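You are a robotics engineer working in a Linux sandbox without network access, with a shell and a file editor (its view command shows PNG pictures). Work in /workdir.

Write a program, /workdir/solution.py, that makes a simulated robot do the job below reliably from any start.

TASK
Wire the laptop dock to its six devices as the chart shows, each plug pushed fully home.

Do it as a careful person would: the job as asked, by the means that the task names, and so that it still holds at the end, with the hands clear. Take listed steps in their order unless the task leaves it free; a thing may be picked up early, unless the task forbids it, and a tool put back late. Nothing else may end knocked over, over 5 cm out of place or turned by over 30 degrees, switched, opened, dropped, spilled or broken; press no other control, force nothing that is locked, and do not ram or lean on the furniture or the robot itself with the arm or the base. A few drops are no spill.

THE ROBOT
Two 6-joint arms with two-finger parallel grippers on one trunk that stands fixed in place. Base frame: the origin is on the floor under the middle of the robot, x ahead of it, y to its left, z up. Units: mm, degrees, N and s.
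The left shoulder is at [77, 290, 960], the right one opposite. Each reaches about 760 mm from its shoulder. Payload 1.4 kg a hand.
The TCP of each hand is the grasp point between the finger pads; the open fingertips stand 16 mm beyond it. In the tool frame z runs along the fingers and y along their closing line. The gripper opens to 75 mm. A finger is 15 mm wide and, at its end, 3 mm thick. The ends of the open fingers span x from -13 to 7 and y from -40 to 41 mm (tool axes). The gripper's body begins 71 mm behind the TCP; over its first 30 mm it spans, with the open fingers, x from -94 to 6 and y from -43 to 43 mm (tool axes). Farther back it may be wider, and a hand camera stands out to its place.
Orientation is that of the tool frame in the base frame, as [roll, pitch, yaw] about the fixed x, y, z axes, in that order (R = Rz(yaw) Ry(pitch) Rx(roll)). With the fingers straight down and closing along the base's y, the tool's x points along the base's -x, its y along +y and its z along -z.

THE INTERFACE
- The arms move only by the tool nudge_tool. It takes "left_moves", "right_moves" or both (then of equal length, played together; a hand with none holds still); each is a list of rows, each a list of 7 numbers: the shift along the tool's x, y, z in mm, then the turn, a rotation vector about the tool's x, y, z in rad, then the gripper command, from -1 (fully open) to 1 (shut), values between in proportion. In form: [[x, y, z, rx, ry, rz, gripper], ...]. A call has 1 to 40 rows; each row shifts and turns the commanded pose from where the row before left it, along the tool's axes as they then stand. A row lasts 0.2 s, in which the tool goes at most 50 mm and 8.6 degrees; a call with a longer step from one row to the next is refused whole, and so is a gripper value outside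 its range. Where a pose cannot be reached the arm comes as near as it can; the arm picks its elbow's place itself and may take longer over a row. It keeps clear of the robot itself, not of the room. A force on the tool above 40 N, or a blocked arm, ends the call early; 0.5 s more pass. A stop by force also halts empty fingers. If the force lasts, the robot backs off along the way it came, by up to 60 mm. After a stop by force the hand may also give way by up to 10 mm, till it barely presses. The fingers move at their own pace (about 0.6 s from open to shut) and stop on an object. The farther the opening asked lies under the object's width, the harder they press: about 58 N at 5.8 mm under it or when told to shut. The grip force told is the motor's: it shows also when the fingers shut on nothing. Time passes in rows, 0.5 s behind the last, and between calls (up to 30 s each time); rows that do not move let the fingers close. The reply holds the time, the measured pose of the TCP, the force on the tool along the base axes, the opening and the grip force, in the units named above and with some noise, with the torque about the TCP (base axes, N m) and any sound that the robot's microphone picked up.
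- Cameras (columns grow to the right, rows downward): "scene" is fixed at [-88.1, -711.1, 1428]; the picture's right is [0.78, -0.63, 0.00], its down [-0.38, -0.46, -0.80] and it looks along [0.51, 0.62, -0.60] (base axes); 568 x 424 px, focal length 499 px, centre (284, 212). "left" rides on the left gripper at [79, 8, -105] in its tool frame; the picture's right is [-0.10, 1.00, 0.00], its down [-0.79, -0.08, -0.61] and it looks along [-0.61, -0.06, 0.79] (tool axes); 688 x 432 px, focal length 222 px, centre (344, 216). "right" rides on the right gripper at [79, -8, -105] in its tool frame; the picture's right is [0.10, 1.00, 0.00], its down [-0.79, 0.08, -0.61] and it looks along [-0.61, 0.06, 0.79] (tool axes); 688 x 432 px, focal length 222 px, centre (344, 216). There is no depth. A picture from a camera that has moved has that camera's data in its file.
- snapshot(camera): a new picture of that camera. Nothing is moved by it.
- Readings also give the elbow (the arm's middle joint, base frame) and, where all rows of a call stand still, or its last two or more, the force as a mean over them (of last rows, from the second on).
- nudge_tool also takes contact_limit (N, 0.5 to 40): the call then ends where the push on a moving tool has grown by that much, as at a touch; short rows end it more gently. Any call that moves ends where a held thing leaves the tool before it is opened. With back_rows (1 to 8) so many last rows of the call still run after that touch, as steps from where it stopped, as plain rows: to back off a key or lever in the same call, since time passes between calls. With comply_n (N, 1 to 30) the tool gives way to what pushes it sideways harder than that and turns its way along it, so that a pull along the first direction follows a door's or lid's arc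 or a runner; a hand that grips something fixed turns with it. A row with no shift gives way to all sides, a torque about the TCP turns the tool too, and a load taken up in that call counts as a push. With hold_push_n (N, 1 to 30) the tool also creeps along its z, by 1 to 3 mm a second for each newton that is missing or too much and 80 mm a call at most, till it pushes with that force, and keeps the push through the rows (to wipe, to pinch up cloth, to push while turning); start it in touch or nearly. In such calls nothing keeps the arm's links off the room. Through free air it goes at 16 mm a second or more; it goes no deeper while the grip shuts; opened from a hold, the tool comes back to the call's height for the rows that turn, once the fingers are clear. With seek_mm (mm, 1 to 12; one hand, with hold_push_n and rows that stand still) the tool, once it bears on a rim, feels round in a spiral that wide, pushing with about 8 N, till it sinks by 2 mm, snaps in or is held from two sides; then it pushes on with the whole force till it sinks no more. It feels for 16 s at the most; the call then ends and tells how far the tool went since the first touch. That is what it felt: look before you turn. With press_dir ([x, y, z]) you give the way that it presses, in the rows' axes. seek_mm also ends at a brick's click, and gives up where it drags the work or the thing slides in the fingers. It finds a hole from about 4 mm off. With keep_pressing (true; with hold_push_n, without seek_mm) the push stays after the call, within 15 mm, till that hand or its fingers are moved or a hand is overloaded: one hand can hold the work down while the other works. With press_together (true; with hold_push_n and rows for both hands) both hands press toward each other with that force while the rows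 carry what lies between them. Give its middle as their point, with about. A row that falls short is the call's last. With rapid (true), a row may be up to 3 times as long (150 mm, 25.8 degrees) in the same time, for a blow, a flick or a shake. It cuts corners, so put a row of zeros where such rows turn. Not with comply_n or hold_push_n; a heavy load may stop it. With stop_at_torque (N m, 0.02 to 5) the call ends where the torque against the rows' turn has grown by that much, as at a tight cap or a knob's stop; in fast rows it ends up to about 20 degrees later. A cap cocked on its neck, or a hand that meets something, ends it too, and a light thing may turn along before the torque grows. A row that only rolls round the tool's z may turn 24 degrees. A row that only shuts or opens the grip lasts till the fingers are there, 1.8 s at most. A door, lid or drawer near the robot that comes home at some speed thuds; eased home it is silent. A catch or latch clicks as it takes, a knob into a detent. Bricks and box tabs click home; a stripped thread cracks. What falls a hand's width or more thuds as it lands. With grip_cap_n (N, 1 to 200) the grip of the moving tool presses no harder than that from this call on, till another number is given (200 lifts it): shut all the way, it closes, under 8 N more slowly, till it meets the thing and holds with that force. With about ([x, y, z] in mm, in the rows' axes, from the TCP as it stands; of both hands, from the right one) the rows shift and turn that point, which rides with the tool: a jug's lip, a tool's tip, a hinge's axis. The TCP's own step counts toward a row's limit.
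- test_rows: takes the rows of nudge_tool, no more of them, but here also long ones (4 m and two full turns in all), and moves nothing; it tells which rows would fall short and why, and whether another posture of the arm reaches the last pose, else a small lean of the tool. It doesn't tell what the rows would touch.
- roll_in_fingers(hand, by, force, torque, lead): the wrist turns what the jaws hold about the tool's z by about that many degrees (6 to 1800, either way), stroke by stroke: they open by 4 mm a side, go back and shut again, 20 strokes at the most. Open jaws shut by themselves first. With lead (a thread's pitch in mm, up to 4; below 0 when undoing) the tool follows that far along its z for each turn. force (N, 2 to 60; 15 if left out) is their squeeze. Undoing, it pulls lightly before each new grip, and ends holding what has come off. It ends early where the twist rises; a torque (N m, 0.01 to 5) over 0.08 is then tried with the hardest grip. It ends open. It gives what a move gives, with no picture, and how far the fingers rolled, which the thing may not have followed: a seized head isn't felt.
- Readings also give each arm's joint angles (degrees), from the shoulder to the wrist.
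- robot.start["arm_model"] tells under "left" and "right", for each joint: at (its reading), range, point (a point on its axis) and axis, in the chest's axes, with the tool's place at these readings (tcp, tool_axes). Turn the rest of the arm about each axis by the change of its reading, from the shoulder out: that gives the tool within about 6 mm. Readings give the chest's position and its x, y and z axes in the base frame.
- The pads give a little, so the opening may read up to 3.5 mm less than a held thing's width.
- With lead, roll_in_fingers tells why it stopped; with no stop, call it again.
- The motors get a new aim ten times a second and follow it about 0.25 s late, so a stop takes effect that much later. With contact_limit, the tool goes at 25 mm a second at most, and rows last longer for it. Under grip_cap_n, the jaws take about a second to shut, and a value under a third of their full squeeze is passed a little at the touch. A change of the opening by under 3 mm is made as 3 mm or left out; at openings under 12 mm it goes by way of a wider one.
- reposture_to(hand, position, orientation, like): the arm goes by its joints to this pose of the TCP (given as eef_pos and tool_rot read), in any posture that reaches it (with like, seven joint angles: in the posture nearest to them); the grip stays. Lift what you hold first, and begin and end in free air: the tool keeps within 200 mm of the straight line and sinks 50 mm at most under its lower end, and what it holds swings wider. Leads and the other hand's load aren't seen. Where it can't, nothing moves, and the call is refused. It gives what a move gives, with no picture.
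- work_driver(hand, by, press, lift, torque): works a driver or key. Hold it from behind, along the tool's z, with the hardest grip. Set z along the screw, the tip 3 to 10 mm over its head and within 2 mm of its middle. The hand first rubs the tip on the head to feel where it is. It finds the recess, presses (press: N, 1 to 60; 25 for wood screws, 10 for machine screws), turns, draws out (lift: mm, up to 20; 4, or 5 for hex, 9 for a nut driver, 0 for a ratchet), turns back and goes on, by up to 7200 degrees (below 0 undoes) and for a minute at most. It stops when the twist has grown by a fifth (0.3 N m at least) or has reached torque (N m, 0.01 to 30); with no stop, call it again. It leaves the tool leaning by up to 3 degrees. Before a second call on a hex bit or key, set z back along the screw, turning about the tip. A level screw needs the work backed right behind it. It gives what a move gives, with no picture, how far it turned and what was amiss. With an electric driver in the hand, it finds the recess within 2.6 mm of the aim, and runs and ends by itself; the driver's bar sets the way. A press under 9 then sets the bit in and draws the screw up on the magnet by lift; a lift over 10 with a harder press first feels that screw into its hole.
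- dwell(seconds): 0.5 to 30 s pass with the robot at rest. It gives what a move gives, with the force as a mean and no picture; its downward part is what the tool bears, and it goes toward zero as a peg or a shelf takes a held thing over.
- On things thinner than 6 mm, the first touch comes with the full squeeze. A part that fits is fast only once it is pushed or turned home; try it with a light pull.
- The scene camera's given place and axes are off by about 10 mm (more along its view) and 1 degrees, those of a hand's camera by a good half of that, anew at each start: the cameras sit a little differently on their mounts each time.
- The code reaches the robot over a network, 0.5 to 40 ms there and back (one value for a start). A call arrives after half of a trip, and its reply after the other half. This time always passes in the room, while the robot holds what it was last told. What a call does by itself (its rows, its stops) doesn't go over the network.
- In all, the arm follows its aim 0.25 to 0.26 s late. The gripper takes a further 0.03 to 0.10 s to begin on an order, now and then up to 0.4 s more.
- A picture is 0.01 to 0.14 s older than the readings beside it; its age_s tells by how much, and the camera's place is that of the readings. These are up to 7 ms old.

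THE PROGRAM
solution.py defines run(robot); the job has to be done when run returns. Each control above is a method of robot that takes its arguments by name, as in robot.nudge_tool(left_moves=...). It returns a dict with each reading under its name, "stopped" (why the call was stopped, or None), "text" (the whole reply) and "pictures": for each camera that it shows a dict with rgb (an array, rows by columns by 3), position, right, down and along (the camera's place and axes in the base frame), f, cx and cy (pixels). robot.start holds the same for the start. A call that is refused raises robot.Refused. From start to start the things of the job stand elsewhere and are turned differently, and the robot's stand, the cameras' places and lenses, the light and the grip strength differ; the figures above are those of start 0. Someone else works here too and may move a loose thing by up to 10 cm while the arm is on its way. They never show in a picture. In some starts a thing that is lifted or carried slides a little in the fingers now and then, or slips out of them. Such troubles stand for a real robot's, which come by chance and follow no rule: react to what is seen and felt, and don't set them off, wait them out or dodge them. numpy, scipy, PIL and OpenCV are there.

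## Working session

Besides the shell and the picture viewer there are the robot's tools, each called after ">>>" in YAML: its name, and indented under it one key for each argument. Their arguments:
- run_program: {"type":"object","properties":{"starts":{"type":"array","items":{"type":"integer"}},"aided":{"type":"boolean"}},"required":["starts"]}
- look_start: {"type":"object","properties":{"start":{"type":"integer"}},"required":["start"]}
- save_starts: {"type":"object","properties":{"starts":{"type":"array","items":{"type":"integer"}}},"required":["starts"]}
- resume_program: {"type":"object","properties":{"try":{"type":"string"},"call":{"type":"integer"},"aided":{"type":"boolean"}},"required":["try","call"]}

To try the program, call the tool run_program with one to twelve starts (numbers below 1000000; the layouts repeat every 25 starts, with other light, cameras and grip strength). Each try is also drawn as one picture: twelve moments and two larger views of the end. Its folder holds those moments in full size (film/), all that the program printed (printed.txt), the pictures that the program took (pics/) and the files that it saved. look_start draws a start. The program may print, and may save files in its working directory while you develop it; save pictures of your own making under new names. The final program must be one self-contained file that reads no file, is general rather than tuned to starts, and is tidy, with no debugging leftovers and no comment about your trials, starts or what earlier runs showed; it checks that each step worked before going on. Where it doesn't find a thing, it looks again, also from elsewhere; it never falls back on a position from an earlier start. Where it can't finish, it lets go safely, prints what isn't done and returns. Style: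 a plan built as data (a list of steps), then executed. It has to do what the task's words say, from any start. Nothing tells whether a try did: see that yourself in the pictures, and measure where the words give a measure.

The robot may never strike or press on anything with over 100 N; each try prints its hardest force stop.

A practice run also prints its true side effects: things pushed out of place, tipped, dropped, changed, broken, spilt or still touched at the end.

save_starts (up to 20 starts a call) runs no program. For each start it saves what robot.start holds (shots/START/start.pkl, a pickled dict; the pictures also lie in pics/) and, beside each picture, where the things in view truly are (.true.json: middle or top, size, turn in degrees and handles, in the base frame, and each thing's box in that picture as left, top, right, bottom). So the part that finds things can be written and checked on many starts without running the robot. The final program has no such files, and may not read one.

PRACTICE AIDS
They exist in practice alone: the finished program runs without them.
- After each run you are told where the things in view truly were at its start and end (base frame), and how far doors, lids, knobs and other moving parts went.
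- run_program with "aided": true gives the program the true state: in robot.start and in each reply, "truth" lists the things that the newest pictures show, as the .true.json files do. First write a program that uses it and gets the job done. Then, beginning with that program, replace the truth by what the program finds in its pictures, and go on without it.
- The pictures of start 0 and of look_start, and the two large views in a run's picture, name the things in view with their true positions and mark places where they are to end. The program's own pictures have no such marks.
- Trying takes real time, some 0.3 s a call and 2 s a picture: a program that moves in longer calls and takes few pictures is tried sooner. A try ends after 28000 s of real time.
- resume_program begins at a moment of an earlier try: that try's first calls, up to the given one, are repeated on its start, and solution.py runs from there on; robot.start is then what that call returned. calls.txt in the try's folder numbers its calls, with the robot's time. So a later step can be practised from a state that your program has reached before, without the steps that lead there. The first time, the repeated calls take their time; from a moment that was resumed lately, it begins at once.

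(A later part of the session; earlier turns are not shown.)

```bash
cd /workdir; cat src/b_view.py; cat xdev.py dev.py sl.py s9.py s15.py
```

```text
# ---------------------------------------------------------------------------------------------- pictures

Fit = namedtuple("Fit", "twist cov share count")


def search(score, cov, tries=200, rounds=8, seed=0):
    """The twist with the best score under a prior of this covariance (cross-entropy method)."""
    rng = np.random.default_rng(seed)
    mean, root, info = np.zeros(6), np.linalg.cholesky(cov), inv(cov)
    for _ in range(rounds):
        twists = mean + rng.standard_normal((tries, 6)) @ root.T
        twists[0] = mean
        scores = score(twists)
        best = twists[np.argsort(0.002 * ((twists @ info) * twists).sum(1) - scores)[:tries // 8]]
        root = np.linalg.cholesky(0.9 * (best - mean).T @ (best - mean) / len(best) + 0.15 * root @ root.T)
        mean = best.mean(0)
    return mean, scores.max()


def hues(colours):
    root = np.sqrt(colours)
    return np.stack([root.mean(-1), 1.5 * (root[..., 0] - root[..., 1]), 1.5 * (root[..., 2] - root[..., 1])], -1)


class View:
    """A picture of a hand's camera. mount is the camera in the tool's frame, camera the same in the board's."""

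    def __init__(self, picture, mount, opening):
        self.image = cv2.GaussianBlur(np.asarray(picture["rgb"], np.float32), (0, 0), 0.6)
        self.image *= 120 / np.percentile(self.image[::4, ::4, 1], 70)
        self.f, self.centre = picture["f"], np.array([picture["cx"], picture["cy"]]) - 0.5
        self.mount, self.opening, self.camera, self.located = mount, opening, None, False
        self.hidden = np.ones(self.image.shape[:2], np.uint8)
        self.hidden[3:-3, 3:-3] = 0
        self.hide(inv(mount), grid((26, -94), (-52, 52), (-56, -100)))
        finger = np.array([(6, -0.7, 17.5), (-9, -0.7, 17), (6, 4, 17.5), (-9, 4, 17), (-72, 0, -55), (-72, 20, -55),
                           (14, -0.7, -55), (14, 30, -55), (6, 35, -66)]) + (0, opening / 2, 0)
        for side in (1, -1):
            self.hide(inv(mount), finger * (1, side, 1))

    def pixels(self, points):
        return points[..., :2] / np.maximum(points[..., 2:], 1) * self.f + self.centre

    def hide(self, T, corners):
        hull = cv2.convexHull(np.rint(self.pixels(carry(T, corners))).astype(np.int32))
        cv2.fillConvexPoly(self.hidden, hull, 1)

    def free(self, pixels):
        x, y = np.moveaxis(np.clip(pixels + 0.5, 0, np.array(self.hidden.shape[::-1]) - 1).astype(int), -1, 0)
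        return self.hidden[y, x] == 0

    def sample(self, pixels, image=None):
        flat = pixels.reshape(-1, pixels.shape[-2], 2).astype(np.float32)
        values = cv2.remap(self.image if image is None else image, flat[..., 0], flat[..., 1], cv2.INTER_LINEAR,
                           borderMode=cv2.BORDER_REPLICATE)
        return values.reshape(*pixels.shape[:-1], -1)

    def project(self, T, edges):
        """The edges' pixels, their directions there and the normals that point away from their tone."""
        at = self.pixels(carry(T, edges.points))
        along = self.pixels(carry(T, edges.points + 0.2 * edges.tangents)) - at
        along /= norm(along, axis=1)[:, None] + 1e-9
        return at, along, along[:, ::-1] * (-1, 1)

    def measure(self, T, edges, reach):
        """For each edge point: its normal, where along it the picture has that edge, and how clearly."""
        at, along, normal = self.project(T, edges)
        steps = np.arange(-reach - 1, reach + 1.01, 0.5)
        across = at[:, None] + normal[:, None] * steps[:, None]
        profile = sum(self.sample(across + k * along[:, None]) for k in (-1, 0, 1)) / 3
        slope, steps = ((profile[:, :-2] - profile[:, 2:]) * edges.tones[:, None]).sum(2), steps[1:-1]
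        inner = slope[:, 1:-1]
        peaks = (inner >= slope[:, 2:]) & (inner > slope[:, :-2]) & (inner > 0)
        scores = peaks * np.sqrt(abs(inner)) * np.exp(-(steps[1:-1] / reach) ** 2)
        rows, best = np.arange(len(at)), scores.argmax(1) + 1
        a, b, c = (slope[rows, best + k] for k in (-1, 0, 1))
        found = scores.max(1) > 0
        offset = found * (steps[best] + 0.25 * (a - c) / np.minimum(a - 2 * b + c, -1e-6))
        return normal, (normal * at).sum(1) + offset, found * np.clip((b - 2) / 8, 0, 1)

    def fit(self, T, edges, cov, start=np.zeros(6), reaches=(3, 2, 1.5)):
        """The twist that lays edges, given in the frame T (in the camera's), on those of the picture."""
        v, info = np.array(start, float), inv(cov)
        for reach in reaches:
            normal, target, clear = self.measure(T @ twist(v), edges, reach)
            for _ in range(4):
                trials = v + 0.01 * np.eye(7, 6, -1)
                misses = (self.pixels(carry_many(T, trials, edges.points)) * normal).sum(2) - target
                miss, slopes = misses[0], (misses[1:] - misses[0]) / 0.01
                weighted = slopes * (2 * clear * edges.weights / (1 + (miss / (0.3 * reach)) ** 2) ** 2)
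                cov = inv(weighted @ slopes.T + info)
                v -= cov @ (weighted @ miss + info @ v)
        hits = edges.weights * (clear > 0.2) * (abs(miss) < 0.8)
        return Fit(v, cov, hits.sum() / edges.weights.sum(), hits.sum())

    def search_outline(self, T, edges, cov, **effort):
        """A coarse twist for an outline of one tone."""
        normal = self.project(T, edges)[2]
        image = cv2.GaussianBlur(self.image @ np.float32(edges.tones[0]), (0, 0), 1.0)

        def score(twists):
            at = self.pixels(carry_many(T, twists, edges.points))
            return np.tanh((self.sample(at - 2 * normal, image) - self.sample(at + 2 * normal, image)) / 25).mean((1, 2))
        return search(score, cov, **effort)

    def search_board(self, to_camera, cov, blur, **effort):
        """A coarse twist of the board about the camera, from the colours of its faces."""
        points = carry(to_camera, PATCH_POINTS)
        seen = ((points[:, 2] > 30) & (abs(self.pixels(points) - self.centre) < 1.15 * self.centre).all(1)
                & ~behind_solids(PATCH_POINTS, inv(to_camera)[:3, 3]))
        if seen.sum() < 150:
            return np.zeros(6), 0.0
        keep = np.flatnonzero(seen)[::1 + seen.sum() // 600]
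        points, wanted = points[keep], hues(PATCH_COLOURS[keep])
        image = hues(cv2.GaussianBlur(self.image, (0, 0), blur)).astype(np.float32)

        def score(twists):
            at = self.pixels(carry_many(pose(), twists, points))
            free = self.free(at)[..., None]
            count = free.sum(1, keepdims=True) + 1e-6
            a, b = ((c - (c * free).sum(1, keepdims=True) / count) * free for c in (self.sample(at, image), wanted))
            likeness = (a * b).sum((1, 2)) / np.sqrt((a * a).sum((1, 2)) * (b * b).sum((1, 2)) + 1e-6)
            return likeness * np.minimum(1, count.ravel() / (0.4 * len(points)))
        return search(score, cov, **effort)

    def fit_board(self, to_camera, cov, start=np.zeros(6), reaches=(3, 2, 1.5)):
        """The exact twist of the board about the camera."""
        now = twist(start) @ to_camera
        eye, points = inv(now)[:3, 3], carry(now, BOARD_EDGES.points)
        facing = ((eye - BOARD_EDGES.points) * BOARD_FACES).sum(1) / norm(points, axis=1)
        seen = ((points[:, 2] > 30) & (facing > 0.12) & self.free(self.pixels(points))
                & ~behind_solids(BOARD_EDGES.points, eye))
        if seen.sum() < 60:
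            return Fit(start, cov, 0.0, 0.0)
        size = np.clip(self.f / norm(points, axis=1) * np.sqrt(abs(facing)), 0, 1)
        edges = BOARD_EDGES._replace(weights=BOARD_EDGES.weights * size).only(seen).carried(to_camera)
        return self.fit(pose(), edges, cov, start, reaches)

    def plug_outline(self, T, colour, rear=False):
        """The visible outline of a plug's body, or of its rear alone, at the pose T (in the camera's frame)."""
        lead = LEADS[colour]
        length, tint = lead.body[0], np.array(lead.tint)
        tone = contrast(tint, 0.85 * tint.mean() * (np.ptp(tint) > 0.3))
        corners = prism(-length, -length * rear, section(*lead.body[1:], lead.radius))
        ring = corners[cv2.convexHull(self.pixels(carry(T, corners)).astype(np.float32), returnPoints=False)[::-1, 0]]
        edges = Edges.join([Edges.line(a, b, tone, 1.2, min(1.0, norm(b - a) / 1.2))
                            for a, b in zip(ring, np.roll(ring, -1, 0))])
        at = self.pixels(carry(T, edges.points))
        boot = cv2.convexHull(self.pixels(carry(T, prism(-length - 25, -length, section(7, 7, 3.5)))).astype(np.float32))
        off_boot = np.array([cv2.pointPolygonTest(boot, (float(x), float(y)), True) < -1.5 for x, y in at])
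        return edges.only(off_boot & (self.free(at) | rear))

    def fit_plug(self, T, colour, cov, rear=False):
        """The twist of a plug that is expected at the pose T, within this covariance."""
        fit = Fit(np.zeros(6), cov, 0.0, 0.0)
        for count in range(3):
            edges = self.plug_outline(T @ twist(fit.twist), colour, rear)
            if len(edges.points) < 4:
                return fit._replace(share=0.0)
            if count:
                fit = self.fit(T, edges, cov, fit.twist)
            else:
                fit = fit._replace(twist=self.search_outline(T, edges, cov, tries=400, rounds=12)[0])
        return fit


class TableMap:
    """The table before the board as seen from above, a pixel a millimetre: where each lead's colour shows."""

    XS, YS = -np.arange(TABLE_DEPTH), np.arange(-TABLE_HALF_WIDTH, TABLE_HALF_WIDTH)

    def __init__(self, views):
        points, shape = grid(self.XS, self.YS, [6]), (len(self.XS), len(self.YS))
        total, weights = 0, 1e-9
        for view in views:
            seen = carry(inv(view.camera), points).reshape(*shape, 3)
            pixels = view.pixels(seen)
            free = (view.free(pixels) & (seen[..., 2] > 20)).astype(np.uint8)
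            weight = np.minimum(cv2.distanceTransform(free, cv2.DIST_L2, 3) / 15, 1) * (250 / norm(seen, axis=2)) ** 12
            total = total + self.tints(np.log(view.sample(pixels) + 8), free) * weight[..., None]
            weights = weights + weight
        tints, self.unseen = total / weights[..., None], np.float32(weights < 1e-6)
        self.shows = {colour: self.likeness(tints, np.array(lead.tint)) for colour, lead in LEADS.items()}
        self.shows["black"][:4] = self.shows["yellow"][:4] = 0
        coloured = cv2.dilate(np.max([self.shows[c] for c in LEADS if c != "black"], axis=0), np.ones((5, 5)))
        self.shows["black"] *= 1 - coloured * np.clip(2 + 2 * tints.mean(-1), 0, 1)

    def tints(self, image, free):
        """A logarithmic picture less the bare table with its soft shadows and the board's shadow."""
        along = abs(self.YS) < PLANK[1, 1]
        clear = along & free[:26].all(0)
        if clear.sum() > 100:
            image[:25, along] -= np.median(image[:25, clear] - image[25, clear], axis=1, keepdims=True)
        small, free = (cv2.resize(a, None, fx=0.5, fy=0.5, interpolation=cv2.INTER_AREA) for a in (image, np.float32(free)))
        table = np.median(small[free > 0], axis=0)
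        for (wide, deep), leeway in (((30, 14), 0.5), ((14, 6), 0.3), ((9, 3), 0.2), ((6, 2), 0.15)):
            odd = cv2.dilate(norm(small - table, axis=2), np.ones((3, 3)))
            bare = (free / (1 + (odd / leeway) ** 4))[..., None]
            sums = cv2.GaussianBlur(np.dstack([small * bare, bare]), (0, 0), wide, sigmaY=deep)
            table = (sums[..., :3] + 0.02 * table) / (sums[..., 3:] + 0.02)
        return image - cv2.resize(table, image.shape[1::-1])

    @staticmethod
    def likeness(tints, tint):
        light = tints.mean(-1)
        chroma, wanted = tints - light[..., None], tint - tint.mean()
        strength = norm(chroma, axis=-1) + 1e-6
        if norm(wanted) > 0.2:
            amount = chroma @ wanted / (wanted @ wanted)
            match = np.minimum((amount * norm(wanted) / strength - 0.65) / 0.2, (tints.max(-1) + 0.55) / 0.3)
        elif tint.mean() > 0:
            amount, match = light / tint.mean(), 2.5 - strength / 0.16
        else:
            amount, match = tints.max(-1) / tint.max(), 3.5 - strength / 0.16
        return (np.clip((amount - 0.2) / 0.45, 0, 1) * np.clip(match, 0, 1)).astype(np.float32)

    def at(self, image, points, beyond=0.0):
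        rows, columns = (np.float32(a).reshape(-1, points.shape[-2]) for a in (-points[..., 0], points[..., 1] - self.YS[0]))
        return cv2.remap(image, columns, rows, cv2.INTER_LINEAR, borderValue=beyond).reshape(points.shape[:-1])

    def others(self, colour):
        return np.max([shows for c, shows in self.shows.items() if c != colour], axis=0)

    def plugs(self, colour):
        """The likeliest poses of this colour's plugs on the table, with their scores, the best first."""
        lead, shows = LEADS[colour], self.shows[colour]
        length, width, height = lead.body
        across = np.linspace(-1, 1, 5)
        zones = [(grid(np.linspace(1 - length, -1, 9), across * (width / 2 - 1), [0]), 1.0),
                 (grid(np.linspace(-length, 0, 9), (-width / 2 - 3.5, width / 2 + 3.5), [0]), -0.6),
                 (grid(-length - np.linspace(4, 12, 4), (-7.5, 7.5), [0]), -0.25),
                 (grid(np.linspace(2.5, 5, 2), across * (width / 2 - 1), [0]), -0.3)]
        # The cable crosses each line behind the plug somewhere, and no line before it.
        lines = np.r_[-length - np.array([3, 9, 16, 24]), lead.nose + np.array([4, 10, 17, 25])]
        probes = np.vstack([grid(lines, np.linspace(-7.5, 7.5, 7), [0])] + [zone for zone, _ in zones]) + (length / 2, 0, 0)
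        weights = np.concatenate([np.full(len(zone), weight / len(zone)) for zone, weight in zones])

        def best(middle, trials):
            twists = np.c_[trials[:, :2] + middle[:2], np.zeros((len(trials), 3)), trials[:, 2] + middle[5]]
            values = self.at(shows, carry_many(pose(), twists, probes))
            scores = values[:, 56:] @ weights + values[:, :56].reshape(-1, 8, 7).max(2) @ np.repeat([0.1, -0.14], 4)
            return twists[scores.argmax()], scores.max()

        # Nor does it go on round a bend, under another lead or out of sight.
        bends = np.radians(np.linspace(-80, 80, 41))
        arcs = np.array([5, 11, 18, 26])[:, None, None] * np.c_[np.cos(bends), np.sin(bends), 0 * bends]
        going_on = np.max([shows, 0.5 * self.unseen, 0.7 * self.others(colour)], axis=0)
        mass, found = cv2.GaussianBlur(shows, (0, 0), width / 2.5), []
        for _ in range(14):
            row, column = np.unravel_index(mass.argmax(), mass.shape)
            cv2.circle(mass, (int(column), int(row)), 18, 0, -1)
            middle, _ = best(np.r_[-row, self.YS[column], 0, 0, 0, 0], grid(*[range(-8, 9, 2)] * 2, range(0, 360, 12)))
            middle, score = best(middle, grid(*[np.arange(-2, 2.1, 0.7)] * 2, range(-10, 11, 2)))
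            plug = shifted(twist(middle), (0, 0, height / 2)) @ pose(at=(length / 2, 0, 0))
            found.append((score - 0.5 * self.at(going_on, np.minimum(carry(plug, arcs), (-1, np.inf, 0)), 0.5).max(1).min(), plug))
        distinct = []
        for score, plug in sorted(found, key=lambda pair: -pair[0]):
            if all(norm(carry(inv(other) @ plug, (-length / 2, 0, 0)) + (length / 2, 0, 0)) > 16 for _, other in distinct):
                distinct.append((score, plug))
        return distinct


import pickle, glob, copy, traceback, time
np.set_printoptions(precision=1, suppress=True, linewidth=200)
class Spy:
    def __init__(s, robot, n=0):
        s.r, s.n, s.start, s.Refused, s.t = robot, n, robot.start, robot.Refused, 0
    def __getattr__(s, k):
        f = getattr(s.r, k)
        def g(**kw):
            rep = f(**kw); s.n += 1; s.t = rep.get('time', s.t)
            if rep.get('truth'): s.truth = rep['truth']
            t = rep.get('text', '')
            if k != 'snapshot' and (rep.get('stopped') or 'heard' in t): note('   !', [l for l in t.split('\n') if not l.startswith(('left', 'right', 'chest', 'time'))])
            return rep
        return g
VIEWS, OUT, SPY = open('log.pkl', 'wb'), open('log.txt', 'w') if __name__ != 'core' else None, [None]
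def show(T):
    return '(%.1f %.1f %.1f | r%.1f p%.1f y%.1f)' % (*T[:3, 3], *Rotation.from_matrix(T[:3, :3]).as_euler('xyz', degrees=True))
def note(*a):
    print('[%d %.0fs]' % (SPY[0].n, SPY[0].t), *a, file=OUT, flush=True)
def keep(tag, side, view, **kw):
    pickle.dump(dict(tag=tag, side=side, n=SPY[0].n, jpg=cv2.imencode('.jpg', np.clip(view.image, 0, 255).astype(np.uint8), [cv2.IMWRITE_JPEG_QUALITY, 96, cv2.IMWRITE_JPEG_SAMPLING_FACTOR, cv2.IMWRITE_JPEG_SAMPLING_FACTOR_444])[1], f=view.f, centre=view.centre, mount=view.mount, opening=view.opening, camera=view.camera, located=view.located, **kw), VIEWS)
def truth(arm, colour, P):
    T = SPY[0].__dict__.get('truth')
    T = [t for t in (T.get('things') if isinstance(T, dict) else T) or [] if t['name'] == colour + ' plug']
    if not T: return ''
    B = SPY[0].__dict__.setdefault('B', arm.to_board)
    t = min(T, key=lambda t: norm(carry(B, t['centre']) - P[:3, 3]))
    return 'TRUE %s y%s t%s' % (carry(B, t['centre']), t.get('yaw', 0) + 90, t.get('tilt'))
def log(tag, *a):
    if a and isinstance(a[0], Arm):
        arm, view, colour, P, fit = a; b = view.fit_of_board
        keep(tag, arm.side, view, P=P, colour=colour, tool=arm.tool)
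        note(tag, colour, show(P), fit and 'share %.2f/%.0f d %s' % (fit.share, fit.count, fit.twist), 'board %.2f/%.0f %s' % (b.share, b.count, b.twist), 'open %.1f' % arm.opening, truth(arm, colour, P))
    else:
        note(tag, *[show(x) if getattr(x, 'shape', 0) == (4, 4) else '%s %s' % (x.arm.side, show(x.grip @ hand((0, 0, 0)))) if isinstance(x, Way) else '%.2f' % x if isinstance(x, float) else ' '.join('%s>%s' % tuple(s) for s in x) if isinstance(x, list) else x for x in a])
_init = TableMap.__init__
def init_(s, views, *a):
    _init(s, views, *a)
    for v in views: keep('survey', '', v, hidden=np.packbits(v.hidden))
    note('survey', ['%.2f' % v.fit_of_board.share for v in views])
TableMap.__init__ = init_
_connect = Job.connect
def connect_(job, *a):
    d = dict(job.__dict__); d.pop('robot'); d['table'] = d['load'] = None; d['troubles'] = {}; d['arms'] = [{k: v for k, v in x.__dict__.items() if k not in ('robot', 'reply')} for x in job.arms]
    pickle.dump(d, open('state_%d.pkl' % SPY[0].n, 'wb')); note('=== STEP', *a)
    return _connect(job, *a)
Job.connect = connect_
def restore(folder, n):
    d = pickle.load(open('/workdir/runs/%s/state_%d.pkl' % (folder, n), 'rb')); SPY[0].n = n
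    job = Job.__new__(Job); job.ajar, job.load, job.troubles, job.surveys = set(), None, {}, 0; job.__dict__.update(d); job.robot = SPY[0]; job.arms = []
    for x in d['arms']:
        a = Arm.__new__(Arm); a.sounds = []; x.pop('heard', 0); a.__dict__.update(x); a.local = untwist(a.local) if a.local.ndim == 2 else a.local; a.robot = SPY[0]; job.arms.append(a)
    return job
_run = run
def run(robot):
    SPY[0] = Spy(robot)
    try: (globals().get('experiment') or _run)(SPY[0])
    except Exception: note(traceback.format_exc()); raise
    finally:
        VIEWS.close(); note('end')
import pickle, numpy as np, cv2, glob, json
from mont import mont
from scipy.spatial.transform import Rotation as Rot
np.set_printoptions(precision=2, suppress=True, linewidth=200)
def zoom(i,k): return cv2.resize(np.ascontiguousarray(i),None,fx=k,fy=k,interpolation=cv2.INTER_CUBIC)
def loadlog(n):
    return pickle.load(open(glob.glob(f'/workdir/runs/{n:03d}_*/log.pkl')[0],'rb'))
def plot(series,W=600,H=300,title='',eq=False):
    I=np.full((H,W,3),255,np.uint8);xs=np.concatenate([np.asarray(s[0],float) for s in series]);ys=np.concatenate([np.asarray(s[1],float) for s in series])
    x0,x1,y0,y1=xs.min(),xs.max()+1e-9,ys.min(),ys.max()+1e-9
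    f=lambda x,y:(int(40+(x-x0)/(x1-x0)*(W-50)),int(H-20-(y-y0)/(y1-y0)*(H-40)))
    for t in np.linspace(0,1,5):
        y=y0+t*(y1-y0);cv2.line(I,f(x0,y),f(x1,y),(230,)*3);cv2.putText(I,'%.2f'%y,(0,f(x0,y)[1]),0,.35,(0,0,0));x=x0+t*(x1-x0);cv2.putText(I,'%.2f'%x,(f(x,y0)[0]-15,H-4),0,.35,(0,0,0))
    if y0<0<y1: cv2.line(I,f(x0,0),f(x1,0),(150,)*3)
    cols=[(200,0,0),(0,0,220),(0,150,0),(0,150,200),(150,0,150),(0,0,0)]
    for k,s in enumerate(series):
        P=[f(a,b) for a,b in zip(s[0],s[1])]
        for p in P: cv2.circle(I,p,2,cols[k%6],-1)
        if len(s)<3: cv2.polylines(I,[np.array(P)],False,cols[k%6])
    cv2.putText(I,title,(50,14),0,.5,(0,0,0));return I

def asview(d):
    import core
    if 'rgb' not in d: d['rgb']=cv2.imdecode(d['jpg'],1)
    v=core.View(dict(rgb=d['rgb'],f=d['f'],cx=d['centre'][0]+.5,cy=d['centre'][1]+.5),d['mount'],d['opening']);v.image=d['rgb'].astype(np.float32);v.camera=d['camera'];v.located=d['located'];v.fit_of_board=None
    if 'hidden' in d: v.hidden=np.unpackbits(d['hidden'])[:v.hidden.size].reshape(v.hidden.shape)
    return v
def crop(v,centre3,items=(),R=45,k=4):
    import core
    Ti=np.linalg.inv(v.camera);u=np.rint(v.pixels(core.carry(Ti,centre3))).astype(int)
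    I=cv2.copyMakeBorder(np.clip(v.image[...,::-1]*1.3,0,255).astype(np.uint8),400,400,400,400,0)
    I=zoom(I[400+u[1]-R:400+u[1]+R,400+u[0]-R:400+u[0]+R],k)
    for X,c in items:
        for p in (v.pixels(core.carry(Ti,X))-(u-R)+.5)*k-.5:
            if 0<=p[0]<I.shape[1]-1 and 0<=p[1]<I.shape[0]-1: I[int(p[1]+.5),int(p[0]+.5)]=c
    return I[::-1,::-1].copy()
def tile(ims,n):
    ims=list(ims)
    while len(ims)%n: ims.append(np.zeros_like(ims[0]))
    return np.vstack([np.hstack(ims[i:i+n]) for i in range(0,len(ims),n)])
def label(I,t): cv2.putText(I,str(t),(3,13),0,.45,(0,255,255));return I
def runlog(n,s):
    f=open(f'/workdir/runs/{n:03d}_start{s}/log.pkl','rb');L=[]
    while True:
        try: x=pickle.load(f)
        except Exception: return L
        L+=x if isinstance(x,list) else [x]
def whole(v,items=(),k=1):
    import core
    I=zoom(np.clip(v.image[...,::-1]*1.2,0,255).astype(np.uint8),k)
    for X,c in items:
        X=core.carry(np.linalg.inv(v.camera),X);X=X[X[:,2]>20]
        for u in (v.pixels(X)+.5)*k-.5:
            if 0<=u[0]<I.shape[1]-1 and 0<=u[1]<I.shape[0]-1: I[int(u[1]+.5),int(u[0]+.5)]=c
    return I[::-1,::-1].copy()
COL=dict(black=(0,0,0),yellow=(0,200,230),blue=(255,60,0),white=(255,255,255),red=(0,0,255),green=(0,170,0))
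def mapimg(M,plugs=(),k=.8):
    import core
    I=np.full(M.shows['red'].shape+(3,),140.)
    for c,F in M.shows.items(): I=I*(1-F[...,None])+F[...,None]*COL[c]
    I=np.ascontiguousarray(I[:,::-1]).astype(np.uint8)
    for c,P,t in plugs:
        L,W,H=core.LEADS[c].body;X=core.carry(P,[(0,W/2,0),(-L,W/2,0),(-L,-W/2,0),(0,-W/2,0),(12,0,0)]);u=np.c_[M.YS[-1]-X[:,1],-X[:,0]]
        cv2.polylines(I,[np.rint(u*4).astype(np.int32)],True,(255,0,255),1,cv2.LINE_AA,2);cv2.putText(I,t,(int(u[1,0]),int(u[1,1]+24)),0,.45,COL[c])
    return cv2.resize(I,None,fx=k,fy=k,interpolation=cv2.INTER_AREA)
import sys,re
f=sys.argv[1]; out=''
for l in open(f):
    m=re.match(r'\[(\d+) (\d+)s\] +(\S+) ?(.*)',l)
    if not m:
        if len(sys.argv)>2: out+='\n'+l.rstrip()[:160]
        continue
    n,t,tag,r=m.groups(); b=[','.join(x.split()) for x in re.findall(r'\[([^\]]*)\]',r)]
    sh=re.search(r'share (\S+)',r)
    if tag=='===': out+='\n[%s %ss] %s:'%(n,t,r[5:])
    elif tag=='offer': out+=' o(%s)'%b[1]
    elif tag=='lean': out+=' P%s(%s)'%(r.split()[0],b[0].split(',')[0]) if r.split()[0]!='0.50' else ''
    elif tag=='hand': out+=' H(%s %s)'%(sh[1],','.join(b[0].split(',')[i] for i in (0,1,2,4)))
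    elif tag=='gap': out+=' G(%s %s)'%(sh[1],b[0].split(',')[0])
    elif tag=='down': out+=' d(%s)'%b[0]
    elif tag=='shut': out+=' s'+r
    elif tag=='sight': out+=' '+sh[1].split('/')[0][1:]
    elif tag=='survey': out+=' S%d'%(r.count(',')+1)
    elif tag=='connect': out+=' @(%s)'%','.join('%.0f'%float(x) for x in re.search(r'\((\S+) (\S+) .*? y(\S+)\)',r).groups())+(' '+re.search(r'(left|right|None)',r)[1][0].upper())
    elif tag=='aside': out+=' ASIDE(%s)'%','.join('%.0f'%float(x) for x in re.findall(r'\((\S+) (\S+) [^)]*? y(\S+)\)',r)[-1])
    elif tag=='!': out+=' !'+re.sub(r"[\[\]']|heard: |stops so far: \d+,? ?|; the commanded.*",'',r)[:70]
    elif tag=='missed': out+=' MISS'
    elif tag=='plan': out+='\nPLAN '+r
    else: out+=' <%s %s>'%(tag,r[:110]) if tag!='end' else '\n[%s %ss] end'%(n,t)
print(out)
from dev import *
from core import *
import sys
L=runlog(int(sys.argv[1]),int(sys.argv[2]));ns=list(map(int,sys.argv[3].split(',')));R=int(sys.argv[4]) if len(sys.argv)>4 else 40;ims=[]
for n in ns:
  for d in [d for d in L if 'P' in d and d['n']==n]:
    v=asview(d);c=d['colour'];Q=d['P'];e=v.plug_outline(inv(v.camera)@Q,c)
    ims.append(cv2.resize(label(crop(v,carry(Q,(-12,0,0)),[(carry(Q,e.points),(255,255,0))],R,4),'%d %s'%(d['n'],d['tag'])),(280,280),interpolation=cv2.INTER_AREA))
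cv2.imwrite('v/a.png',tile(ims,4))
from dev import *
from core import *
def load(folder,n):
    d=pickle.load(open('/workdir/runs/%s/state_%d.pkl'%(folder,n),'rb'));job=Job.__new__(Job);job.__dict__.update(d);job.arms=[]
    for x in d['arms']:
        a=Arm.__new__(Arm);a.__dict__.update(x);job.arms.append(a)
    return job
if __name__=='__main__':
    J=load('017_start2',418);A=J.arms[0];print(A.limits.T)
    P=placed((-67.4,343.4,4.4),77.5);g=hand((-22.2,0,-4.4),0,30);S=socket_pose('blue','backup drive')
    raised=shifted(P,(0,0,50))@pose(at=(-10,0,0))
    for T in (P,raised,shifted(S,(-65,0,25))): print(A.posture(T@g),A.solve(T@g,A.posture(T@g)))
    A.q=A.solve(P@g,A.posture(P@g));print(np.array(A.route([raised@g,shifted(S,(-65,0,25))@g],22)))
    J=load('017_start2',541)
    for c,e in (('blue','dock'),('white','dock'),('yellow','dock')):
        w=J.ways_in(c,e)[0];T=shifted(socket_pose(c,e)@w.grip,(-5,0,45));print(w.arm.side,w.arm.posture(T),w.arm.solve(T,w.arm.posture(T)))
```

```bash
cd /workdir; for s in 1 3 4 11 7; do echo "######## $s"; python3 sl.py runs/019_start$s/log.txt | cut -c1-700; done
```

```text
######## 1
 S4
PLAN black>dock blue>dock white>dock green>dock yellow>router yellow>dock red>screen red>dock blue>backup drive white>card reader green>speaker black>power supply
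[23 33s] black dock: S1 @(-13,148,-78) N <rake [1.3 0.7 0.3] [-3.1  1.   2.6]> S1 S8 @(-54,146,-72) L .00 .87 d(-0.6,1.,3.) .69 s-0.70 H(0.92/22 0.,0.1,-0.4,-0.) o(1.9,0.8,-0.6) o(2.,0.7,-0.5) o(1.9,0.6,-0.7) o(1.6,-0.1,-0.4) P13(-3.6) P22(-1.7) !snap P29(2.1) G(0.62/42 0.5)
[74 112s] blue dock: S1 @(-76,-6,-86) L .99 .00 d(2.6,2.8,1.) .96 s-0.20 H(1.00/17 0.1,-0.,0.3,0.6) o(0.1,0.1,-0.6) P13(-5.8) !snap P22(-1.8) G(0.91/62 -1.2)
[95 148s] white dock: S1 @(-86,-62,88) R .97 .95 d(1.3,-3.2,1.2) .00 s-1.00 H(1.00/8 0.1,0.1,1.4,-0.2) o(-0.5,0.4,0.1) P13(-5.2) P0(-6.5) !snap P22(-1.6) G(0.97/56 0.2)
[116 184s] green dock: S1 @(-173,-60,92) R .69 .55 d(-0.3,-3.,2.1) .55 s-1.10 H(1.00/5 -0.,-0.3,0.2,-0.4) o(2.5,0.1,-0.7) P13(-8.7) P0(-16.4) H(1.00/5 0.1,0.1,-0.1,0.4) MISS o(-0.2,-0.8,-1.5) o(-0.7,0.9,-1.5) o(0.2,0.2,-0.6) o(1.,-0.8,0.6) P13(-6.8) P22(-3.9) !snap, , stopped in row 8 (right hand): the arm was blocked P29(0.1) G(0.55/30 -0.2)
[144 228s] yellow router: S1 @(-125,-92,90) N ASIDE(-140,-20,30) .00 .94 d(0.6,-2.4,3.1) .94 s-0.40 S1 @(-134,-18,48) L .90 .96 d(0.,-2.6,0.7) .84 s0.00 H(1.00/11 0.1,-0.3,-0.1,0.4) o(0.4,-1.2,-0.) o(1.6,0.2,-0.9) o(1.9,0.4,-0.7) P13(-4.8) !snap,  P22(0.) G(0.94/66 -0.2)
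[184 291s] yellow dock: S1 @(-136,-42,-88) L .97 .87 d(2.3,1.8,1.1) .96 s0.00 H(0.93/13 0.2,-0.1,0.5,0.4) o(-0.6,-1.4,0.7) o(-0.9,-0.9,-2.) o(-0.3,0.6,-2.) o(0.3,0.7,-0.6) o(0.3,1.5,-0.9) o(0.3,1.2,-0.6) P13(-7.6) P22(-5.9) !snap,  P29(-1.) G(0.86/60 -0.4)
[211 336s] red screen: S1 @(-195,23,-94) N ASIDE(-140,47,-45) .00 .00 d(0.5,3.2,1.7) .00 s-0.20 S1 @(-139,39,-50) R .98 .91 d(2.3,-0.3,1.9) .91 s-0.20 H(0.93/27 -0.,-0.1,1.1,-0.4) o(1.9,2.9,0.1) o(1.5,1.,-0.1) o(1.8,0.3,-0.3) P13(-7.1) P0(-16.5) H(0.96/27 0.4,0.,-0.5,1.2) MISS o(0.,0.9,-1.7) o(0.,0.5,-1.6) o(0.6,-0.1,0.6) P13(-8.8) P0(-16.7) H(0.90/25 0.2,-0.1,-0.2,0.4) MISS o(-0.1,-1.1,-0.) o(0.7,-0.2,0.2) o(0.8,0.,0.2) o(1.,-1.,-0.2) o(0.9,-0.1,-0.3) o(1.3,-0.9,-0.1) P13(-6.3) P0(-7.1) P22(-4.1) !snap, , stopped in row 8 (right hand): the arm was blocked P29(-0.2) G(0.92/79 -0.5)
[267 433s] red dock: S1 @(-184,35,106) R .99 .00 d(0.7,-1.8,2.4) .98 s-0.20 H(0.90/26 0.3,-0.4,3.1,-0.9) o(-0.1,2.3,0.2) o(-0.3,1.4,-0.6) o(-0.2,0.9,-0.6) o(-0.1,0.4,-0.3) P13(-7.2) P0(-9.4) H(0.82/23 -0.1,-0.1,-0.2,-0.3) MISS o(1.4,-1.6,1.1) o(1.2,-1.9,1.5) o(0.4,0.1,1.2) P13(-7.) P0(-9.3) H(1.00/27 -0.,0.2,0.,0.2) MISS o(1.1,-1.5,1.2) o(1.2,-0.9,1.5) o(1.3,-1.4,0.9) o(1.8,0.3,1.1) o(1.9,-0.,0.8) o(2.,0.1,1.) P13(-5.3) P0(-6.5) !snap,  P22(-0.8) G(0.91/78 -0.2)
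[305 498s] blue backup drive: S1 @(-90,346,78) L .97 .97 d(0.7,-5.,0.3) .87 s-0.60 H(1.00/14 0.1,-0.2,-0.2,0.7) o(0.1,0.7,-0.1) o(0.,0.5,-0.) P13(-6.1) P0(-7.6) !snap,  P22(-2.) G(0.87/59 0.4)
[327 533s] white card reader: S1 @(-93,-338,-82) R .90 .97 d(1.,3.1,0.8) .73 s-1.00 H(0.88/7 0.1,-0.1,0.8,-0.) o(-0.3,0.9,0.9) o(-0.4,0.9,0.7) o(-0.4,0.7,0.7) o(-0.2,0.3,0.7) P13(-5.8) P0(-6.6) P22(-3.6) !snap, , stopped in row 8 (right hand): the arm was blocked P29(-0.9) G(0.93/54 0.4)
[354 577s] green speaker: S1 @(-161,-398,-90) R .62 .56 d(-1.7,0.6,2.) .57 s-1.10 H(1.00/5 0.1,-0.2,0.2,0.) o(2.9,-0.4,0.1) P13(-8.8) P0(-16.8) H(1.00/5 0.1,-0.2,0.1,0.) MISS o(1.3,0.5,0.2) P13(-5.5) P22(-4.4) !snap, , stopped in row 8 (right hand): the arm was blocked P29(0.8) G(0.56/30 -0.3)
[380 619s] black power supply: S1 @(-113,450,88) L .00 .71 d(0.3,-2.2,0.4) .63 s-0.40 H(0.83/20 -0.1,-0.1,-0.3,-0.) o(1.7,0.,-0.) P13(-3.9) P0(-4.7) !snap,  P22(0.6) G(0.96/64 0.3)
[404 659s] end
######## 3
 S4
PLAN blue>dock green>dock white>dock black>dock yellow>router yellow>dock red>screen red>dock blue>backup drive white>card reader green>speaker black>power supply
[23 33s] blue dock: S1 @(-16,-23,-80) N <rake [1.9 1.2 0.7] [-2.  -2.5  1.2]> S1 @(-68,-24,-90) R .85 .78 d(0.,2.2,0.) .78 s-0.60 H(1.00/15 -0.3,-0.1,-0.8,-0.4) o(1.8,-0.3,-0.2) P13(-3.3) !snap P22(1.1) G(0.82/56 0.1)
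[52 85s] green dock: S1 @(-38,-124,78) R .84 .62 d(-1.2,-1.,-0.6) .64 s-1.00 H(0.80/4 -0.1,0.,-0.7,-0.) o(-2.2,-1.6,-3.1) o(-2.2,-1.1,-3.) o(-2.3,-0.9,-1.1) o(-1.9,0.8,0.5) o(0.1,0.4,1.6) P13(-6.6) P22(-5.7) !snap, , stopped in row 8 (right hand): the arm was blocked P29(-1.2) G(0.73/40 0.4)
[77 125s] white dock: S1 @(-96,-8,90) R .00 .00 d(0.7,-3.,0.5) .00 s-1.10 H(1.00/8 0.1,0.1,0.7,0.) o(-1.5,-0.7,1.4) o(-1.3,-0.6,1.1) o(-1.4,0.,1.2) o(-0.9,0.4,1.2) o(-0.9,-0.2,0.9) o(-0.9,0.2,0.9) P13(-5.7) P0(-6.8) !snap,  P22(-2.) G(0.98/57 0.5)
[104 169s] black dock: S1 @(-194,94,-116) N ASIDE(-100,70,-60) .00 .88 d(-2.7,3.1,0.6) .70 s-0.40 S1 @(-104,65,-68) R .00 .97 d(-0.5,2.6,0.2) .00 s-0.60 H(0.68/17 -0.1,0.2,-0.2,-0.1) o(-0.7,2.5,-0.4) o(-0.9,-0.9,-3.) o(-1.,-0.6,-2.) o(-0.7,-1.2,-0.9) o(-0.6,-1.4,0.1) o(-1.2,0.8,1.7) P13(-4.3) !snap,  P22(-1.) G(0.63/43 0.3)
[143 232s] yellow router: S1 @(-111,-68,84) N ASIDE(-150,172,45) .94 .94 d(1.7,-2.7,-0.1) .93 s-0.30 S1 @(-152,166,66) L .86 .90 d(0.5,0.5,1.4) .97 s-0.30 H(0.89/8 0.1,-0.1,0.3,0.) o(1.7,-0.6,0.7) o(2.2,-0.2,0.3) P13(-4.3) !snap,  P22(-0.3) G(1.00/70 -0.2)
[179 291s] yellow dock: S1 @(-149,-38,-84) R .94 .90 d(1.5,3.1,0.8) .81 s-0.30 H(0.90/9 0.1,0.,0.9,0.1) o(-2.9,1.1,-1.8) o(-3.3,1.3,-1.7) o(-3.2,-0.9,-1.9) o(-3.2,-1.4,-1.1) o(-3.5,-1.4,-0.4) o(-2.1,-0.4,1.) P13(-9.) !snap,  P22(-3.7) G(0.84/59 -0.5)
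[204 333s] red screen: S1 @(-141,34,-92) R .97 .92 d(-0.2,0.4,0.1) .79 s-0.50 H(0.94/28 0.6,-0.8,-0.5,1.1) o(0.8,4.7,-0.6) o(0.4,3.6,-1.9) o(0.5,2.1,0.4) o(1.2,0.1,1.5) o(1.2,0.1,1.4) o(1.3,0.3,1.1) P13(-3.9) !snap,  P22(-0.4) G(0.99/86 -0.5)
[228 372s] red dock: S1 @(-164,46,100) R .00 .00 d(0.2,-2.2,0.) .00 s-0.50 H(0.89/23 -0.1,-0.3,0.5,-1.) o(0.4,1.3,-0.7) o(0.3,0.8,-0.8) o(0.3,0.5,-0.7) o(0.9,-0.3,-0.4) P13(-5.6) P0(-6.5) P22(-4.7) !snap, , stopped in row 8 (right hand): the arm was blocked P29(-0.4) G(0.90/77 0.6)
[254 416s] blue backup drive: S1 @(-76,346,78) L .94 .00 d(0.9,-1.,0.5) .93 s-0.60 H(1.00/13 0.2,-0.1,0.3,0.9) o(-1.3,2.4,-1.4) o(-1.4,2.1,-0.9) o(-2.,0.8,-0.2) o(-2.5,-1.,-0.4) o(-2.3,-0.7,-0.8) o(-2.6,-1.,-0.5) P13(-7.8) P22(-6.4) !snap,  P29(-2.6) G(0.76/52 -0.4)
[280 458s] white card reader: S1 @(-117,-314,-82) R .93 .90 d(0.4,3.7,-0.2) .81 s-0.90 H(1.00/8 -0.,-0.1,-0.3,-0.) o(-2.2,-5.4,-1.3) o(-2.5,-1.3,-1.2) o(-2.1,1.,-0.9) o(-2.2,0.8,-0.6) o(-2.3,1.2,-0.6) o(-2.4,1.5,0.1) P13(-8.6) P0(-16.6) H(1.00/9 0.,-0.2,0.,0.) MISS o(-0.,3.1,-0.5) o(0.4,2.2,0.4) o(0.4,1.,1.) o(0.6,-0.5,1.7) o(0.7,-0.7,1.9) o(0.6,-0.6,1.7) P13(-3.4) P0(-4.5) !snap,  P22(-0.7) G(0.84/49 -0.3)
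[316 518s] green speaker: S1 S8 @(-8,-122,92) N <rake [3.7 1.3 0.8] [-1.   0.1 -1. ]> S1 @(-56,-127,76) R .60 .67 d(2.7,-3.3,-0.2) .60 s-1.00 H(0.33/4 -0.9,0.1,-5.3,-0.1) H(0.42/5 -1.,0.5,-5.3,-0.3) o(0.7,1.7,-0.8) o(-0.3,-0.2,-0.8) P13(-9.4) P0(-11.6) H(0.57/8 0.,-0.,-0.1,-0.) MISS o(2.7,0.6,-1.1) o(3.3,1.4,-0.6) o(2.7,0.2,-1.2) o(2.4,-0.2,-1.1) o(2.4,-0.2,-0.7) o(2.4,-0.1,-0.6) P13(-8.8) P0(-10.4) P22(-8.7) !, stopped in row 7 (right hand): the arm was blocked P29(-8.9) !, stopped in row 7 (right hand): the arm was blocked P33(-9.4) !, stopped in row 7 (right hand): the arm was blocked P36(-9.9) !, stopped in row 7 (right hand): the arm was blocked P36(-9.1) G(0.71/39 -13.4) <stuck the gre
[382 622s] green speaker: G(0.64/35 -12.9) <stuck the green plug slipped out of the fingers>
[390 633s] black power supply: S1 @(-97,422,84) L .93 .78 d(-0.7,-4.6,0.5) .89 s-0.40 H(0.75/18 -0.3,-0.2,-0.6,-0.1) o(0.8,-3.3,-1.2) o(1.1,-1.4,-0.9) o(2.,0.6,0.5) o(2.,0.5,0.4) P13(-4.2) P0(-5.4) !snap,  P22(0.2) G(0.91/62 0.4) S4
PLAN green>speaker
[424 683s] green speaker: S1 S8 @(-1,-356,-2) N <rake [-4.4  2.2 16.5] [-6.7  0.6  8.7]> S1 @(-24,-358,-6) R .64 .75 d(4.6,-0.1,3.1) .55 s-1.50 H(0.75/9 -0.1,0.2,-0.2,-0.2) o(-0.3,1.1,1.2) o(-0.4,0.8,1.2) o(0.4,1.2,0.5) o(-0.,-1.1,0.7) o(0.6,0.,0.6) P13(-5.3) P22(-4.4) !snap,  P29(-0.5) G(0.69/38 0.3)
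[480 770s] end
######## 4
 S4
PLAN blue>dock white>dock black>dock green>dock yellow>router yellow>dock red>screen red>dock blue>backup drive white>card reader green>speaker black>power supply
[23 34s] blue dock: S1 @(-60,7,-96) L .88 .00 d(3.2,3.5,1.6) .99 s-0.20 H(0.88/15 0.3,0.1,-0.3,1.) o(-1.,0.6,0.2) P13(-7.1) P0(-8.3) P22(-4.9) !snap P29(-2.3) G(0.62/42 -0.1)
[45 74s] white dock: S1 @(-86,-57,96) R .00 .93 d(1.1,-0.2,0.8) .98 s-0.50 H(1.00/8 0.1,-0.,1.2,-0.2) o(-1.5,1.2,0.) o(-1.4,1.2,0.2) o(-1.5,0.9,-0.) o(-1.3,0.8,-0.) o(-1.3,0.8,0.1) o(-1.3,0.7,0.3) P13(-7.) P0(-8.6) P22(-5.6) !snap, , stopped in row 8 (right hand): the arm was blocked P29(-2.9) G(0.93/54 -0.3)
[73 121s] black dock: S1 @(-112,84,-94) L .00 .00 d(1.6,5.1,3.4) .85 d(2.4,2.9,1.) .94 s-0.60 H(0.64/16 -0.1,-0.4,-1.6,-0.6) o(2.7,-0.7,0.3) o(3.2,-0.2,0.1) P13(-0.4) !snap,  P22(2.7) G(0.55/38 0.8)
[103 172s] green dock: S1 @(-172,-19,94) R .62 .55 d(0.3,-2.7,1.4) .56 s-1.00 H(1.00/5 -0.,-0.,-0.3,-0.) o(1.1,-1.5,-0.4) o(1.1,-1.,-0.5) o(0.6,-0.6,-0.5) o(0.7,0.2,-0.2) P13(-4.5) P22(-2.4) !snap, , stopped in row 8 (right hand): the arm was blocked P29(1.6) G(0.56/30 -0.3)
[130 218s] yellow router: S1 @(-140,-66,96) N ASIDE(-100,54,45) .93 .89 d(1.8,-3.7,1.) .88 s-0.40 S1 @(-98,53,54) L .90 .88 d(1.4,3.7,0.5) .93 s0.00 <stuck it is out of the left arm's reach>
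[163 269s] end
######## 11
 S4
PLAN white>dock blue>dock green>dock black>dock yellow>router yellow>dock red>screen red>dock blue>backup drive white>card reader green>speaker black>power supply
[23 34s] white dock: S1 @(-28,23,80) R .97 .98 d(-0.3,-1.1,-0.7) .90 s-1.00 H(1.00/8 0.2,0.1,1.4,0.) o(-2.1,-0.9,-0.3) o(-2.4,-0.,0.2) P13(-7.5) P0(-9.2) !snap P22(-4.3) G(0.91/53 -0.9)
[46 74s] blue dock: S1 @(-62,77,-96) L .84 .00 d(1.4,2.3,-0.2) .00 s-0.60 H(0.93/13 0.1,-0.1,-0.2,0.5) o(-0.8,-0.6,0.3) P13(-6.4) !snap P22(-2.3) G(0.66/45 0.4)
[66 109s] green dock: S1 @(-152,-58,102) R .60 .55 d(1.3,-1.6,0.8) .55 s-1.10 H(0.83/5 -0.,-0.,-0.3,-0.) o(3.,-0.1,-1.) o(3.2,-0.2,-0.8) P13(-3.9) !snap P22(0.7) G(0.62/34 -0.3)
[87 145s] black dock: S1 S8 @(-208,15,-96) L .00 .87 d(1.6,1.3,1.7) .71 s-0.60 H(0.54/13 0.,0.2,-0.2,-0.1) o(1.,0.6,-0.9) o(0.7,0.,-0.9) o(0.9,0.3,-1.) o(0.9,0.2,-1.) o(0.8,0.2,-1.1) o(0.8,0.1,-0.9) P13(-5.1) P0(-5.9) P22(-3.9) !snap P29(0.3) G(0.63/42 0.2)
[132 211s] yellow router: S1 @(-56,-42,64) L .74 <stuck it is out of the left arm's reach>
[138 224s] yellow router: S1 @(-56,-41,64) L .57 .77 <stuck it is out of the left arm's reach>
[146 241s] yellow dock: S1 @(-120,-413,-102) R .93 .79 d(-0.1,2.5,0.9) .69 s-0.10 H(0.91/10 0.1,0.,0.9,0.) o(0.3,-0.2,1.1) o(-0.,0.3,0.9) o(0.2,0.3,0.8) P13(-6.2) !snap P22(-2.5) G(0.69/48 -0.3)
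[170 280s] red screen: S1 @(-98,86,-84) N ASIDE(-90,38,-30) .98 .00 d(1.1,1.6,0.5) .00 s-0.30 S1 @(-87,33,-42) R .00 .99 d(-0.2,2.7,0.6) .96 s-0.30 H(0.96/23 0.,-0.,0.5,-0.3) o(1.6,0.9,-0.1) o(1.8,0.9,-0.2) o(1.8,0.6,-0.1) P13(-4.1) P0(-5.1) !snap P22(0.5) G(0.97/83 0.1)
[207 340s] red dock: S1 @(-118,50,88) R .00 .00 d(-0.4,0.1,0.9) .99 s-0.50 H(0.91/21 0.1,0.,1.5,-0.5) o(1.,0.3,0.8) o(1.1,0.6,0.7) o(1.3,0.4,0.4) P13(-5.5) P0(-6.6) !snap P22(-0.6) G(0.91/78 0.2)
[232 382s] blue backup drive: S1 @(-42,343,70) L .00 .99 d(0.2,-0.7,0.4) .99 s-0.60 H(1.00/14 0.1,-0.2,-0.1,0.4) o(0.3,0.1,-0.4) P13(-6.8) P0(-7.9) !snap P22(-1.7) G(0.67/45 0.6)
[253 415s] white card reader: S1 @(-73,-348,-84) R .97 .95 d(1.3,1.3,-0.1) .95 s-0.80 H(1.00/8 0.1,-0.,1.,0.) o(-1.5,-0.9,0.3) o(-1.4,-0.7,0.5) o(-1.5,-0.4,0.3) P13(-7.) P0(-8.1) !snap P22(-3.2) G(0.81/47 0.2)
[276 451s] green speaker: S1 @(-74,-413,-74) R .47 .55 d(1.7,2.4,0.3) .55 s-1.10 H(1.00/6 -0.1,-0.,-0.4,-0.) o(1.9,0.6,-0.2) P13(-6.3) P22(-4.6) !snap, , stopped in row 8 (right hand): the arm was blocked P29(-0.2) G(0.80/44 -0.6)
[297 484s] black power supply: S1 @(-170,400,100) L .79 .62 d(2.3,-1.7,1.3) .53 s-0.40 H(0.92/22 0.1,0.1,-0.2,-0.1) o(2.6,1.4,-1.) o(3.,-0.2,-0.6) P13(-2.4) P0(-3.5) !snap,  P22(1.6) G(0.94/64 -0.1) S4
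PLAN yellow>router
[328 531s] yellow router: S1 S8 <stuck a yellow plug isn't in sight>
[347 552s] yellow router: S4 <stuck a yellow plug isn't in sight> S8
PLAN yellow>router
[373 586s] yellow router: S1 @(-57,-42,58) L .47 <stuck it is out of the left arm's reach>
[380 600s] yellow router: S1 @(-56,-42,56) L .29 <stuck the yellow plug isn't where it was> S4
PLAN yellow>router
[398 626s] yellow router: S1 S8 @(-56,-44,54) L .44 .31 <stuck the yellow plug isn't where it was>
[424 662s] yellow router: S1 @(-57,-42,60) L .41 .53 <stuck it is out of the left arm's reach>
[440 689s] end
######## 7
 S4
PLAN white>dock blue>dock green>dock black>dock yellow>router yellow>dock red>screen red>dock blue>backup drive white>card reader green>speaker black>power supply
[23 34s] white dock: S1 @(-8,87,90) N <rake [ 4.  -2.2  0.9] [ 3.5 -6.2  2. ]> S1 @(-42,88,78) R .00 .97 d(3.,-2.1,0.4) .00 s-1.00 H(1.00/8 0.1,-0.1,0.7,0.) o(-1.3,-0.6,-0.1) P13(-8.1) P0(-18.1) H(1.00/8 0.,0.1,0.2,-0.) MISS o(-1.3,-0.8,-3.3) o(-1.6,0.3,-2.7) o(-1.2,-0.5,-2.3) o(-1.2,-0.7,-0.6) o(-1.1,-0.5,-0.1) o(-3.,1.3,-0.3) P13(-6.1) !snap P22(-2.) G(0.88/51 0.1)
[63 106s] blue dock: S1 @(-70,-26,-90) L .00 .00 d(2.2,2.7,-0.1) .99 s-0.40 H(1.00/15 0.3,-0.,0.7,1.) o(-0.5,-0.,0.5) !snap P13(-2.9) G(0.85/58 -1.)
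[82 136s] green dock: S1 @(-147,-39,82) R .61 .56 d(-0.2,0.,0.6) .56 s-1.10 H(1.00/5 0.,-0.1,-0.,0.) o(0.7,-0.,-1.) o(1.,-0.,-0.7) P13(-4.7) P22(-3.7) !snap, , stopped in row 8 (right hand): the arm was blocked P29(0.6) G(0.63/34 -0.2)
[105 174s] black dock: S1 @(-150,103,-90) L .99 .85 d(-1.3,0.6,0.7) .90 s-0.50 H(0.79/19 0.1,-0.1,0.9,0.4) o(-0.,0.3,-0.2) P13(-5.6) P0(-6.6) !snap,  P22(-1.2) G(0.88/60 0.2)
[127 211s] yellow router: S1 @(-76,-70,98) N ASIDE(-80,14,30) .87 .86 d(-0.9,-0.9,-0.4) .73 s-0.20 S1 @(-68,20,48) L .87 .89 d(0.7,-2.,1.7) .94 s-0.60 !, stopped in row 5 (left hand): the held thing left the tool <stuck stopped in row 5 (left hand): the held thing left the tool; the commanded pose is now the measured one>
[158 261s] end
```

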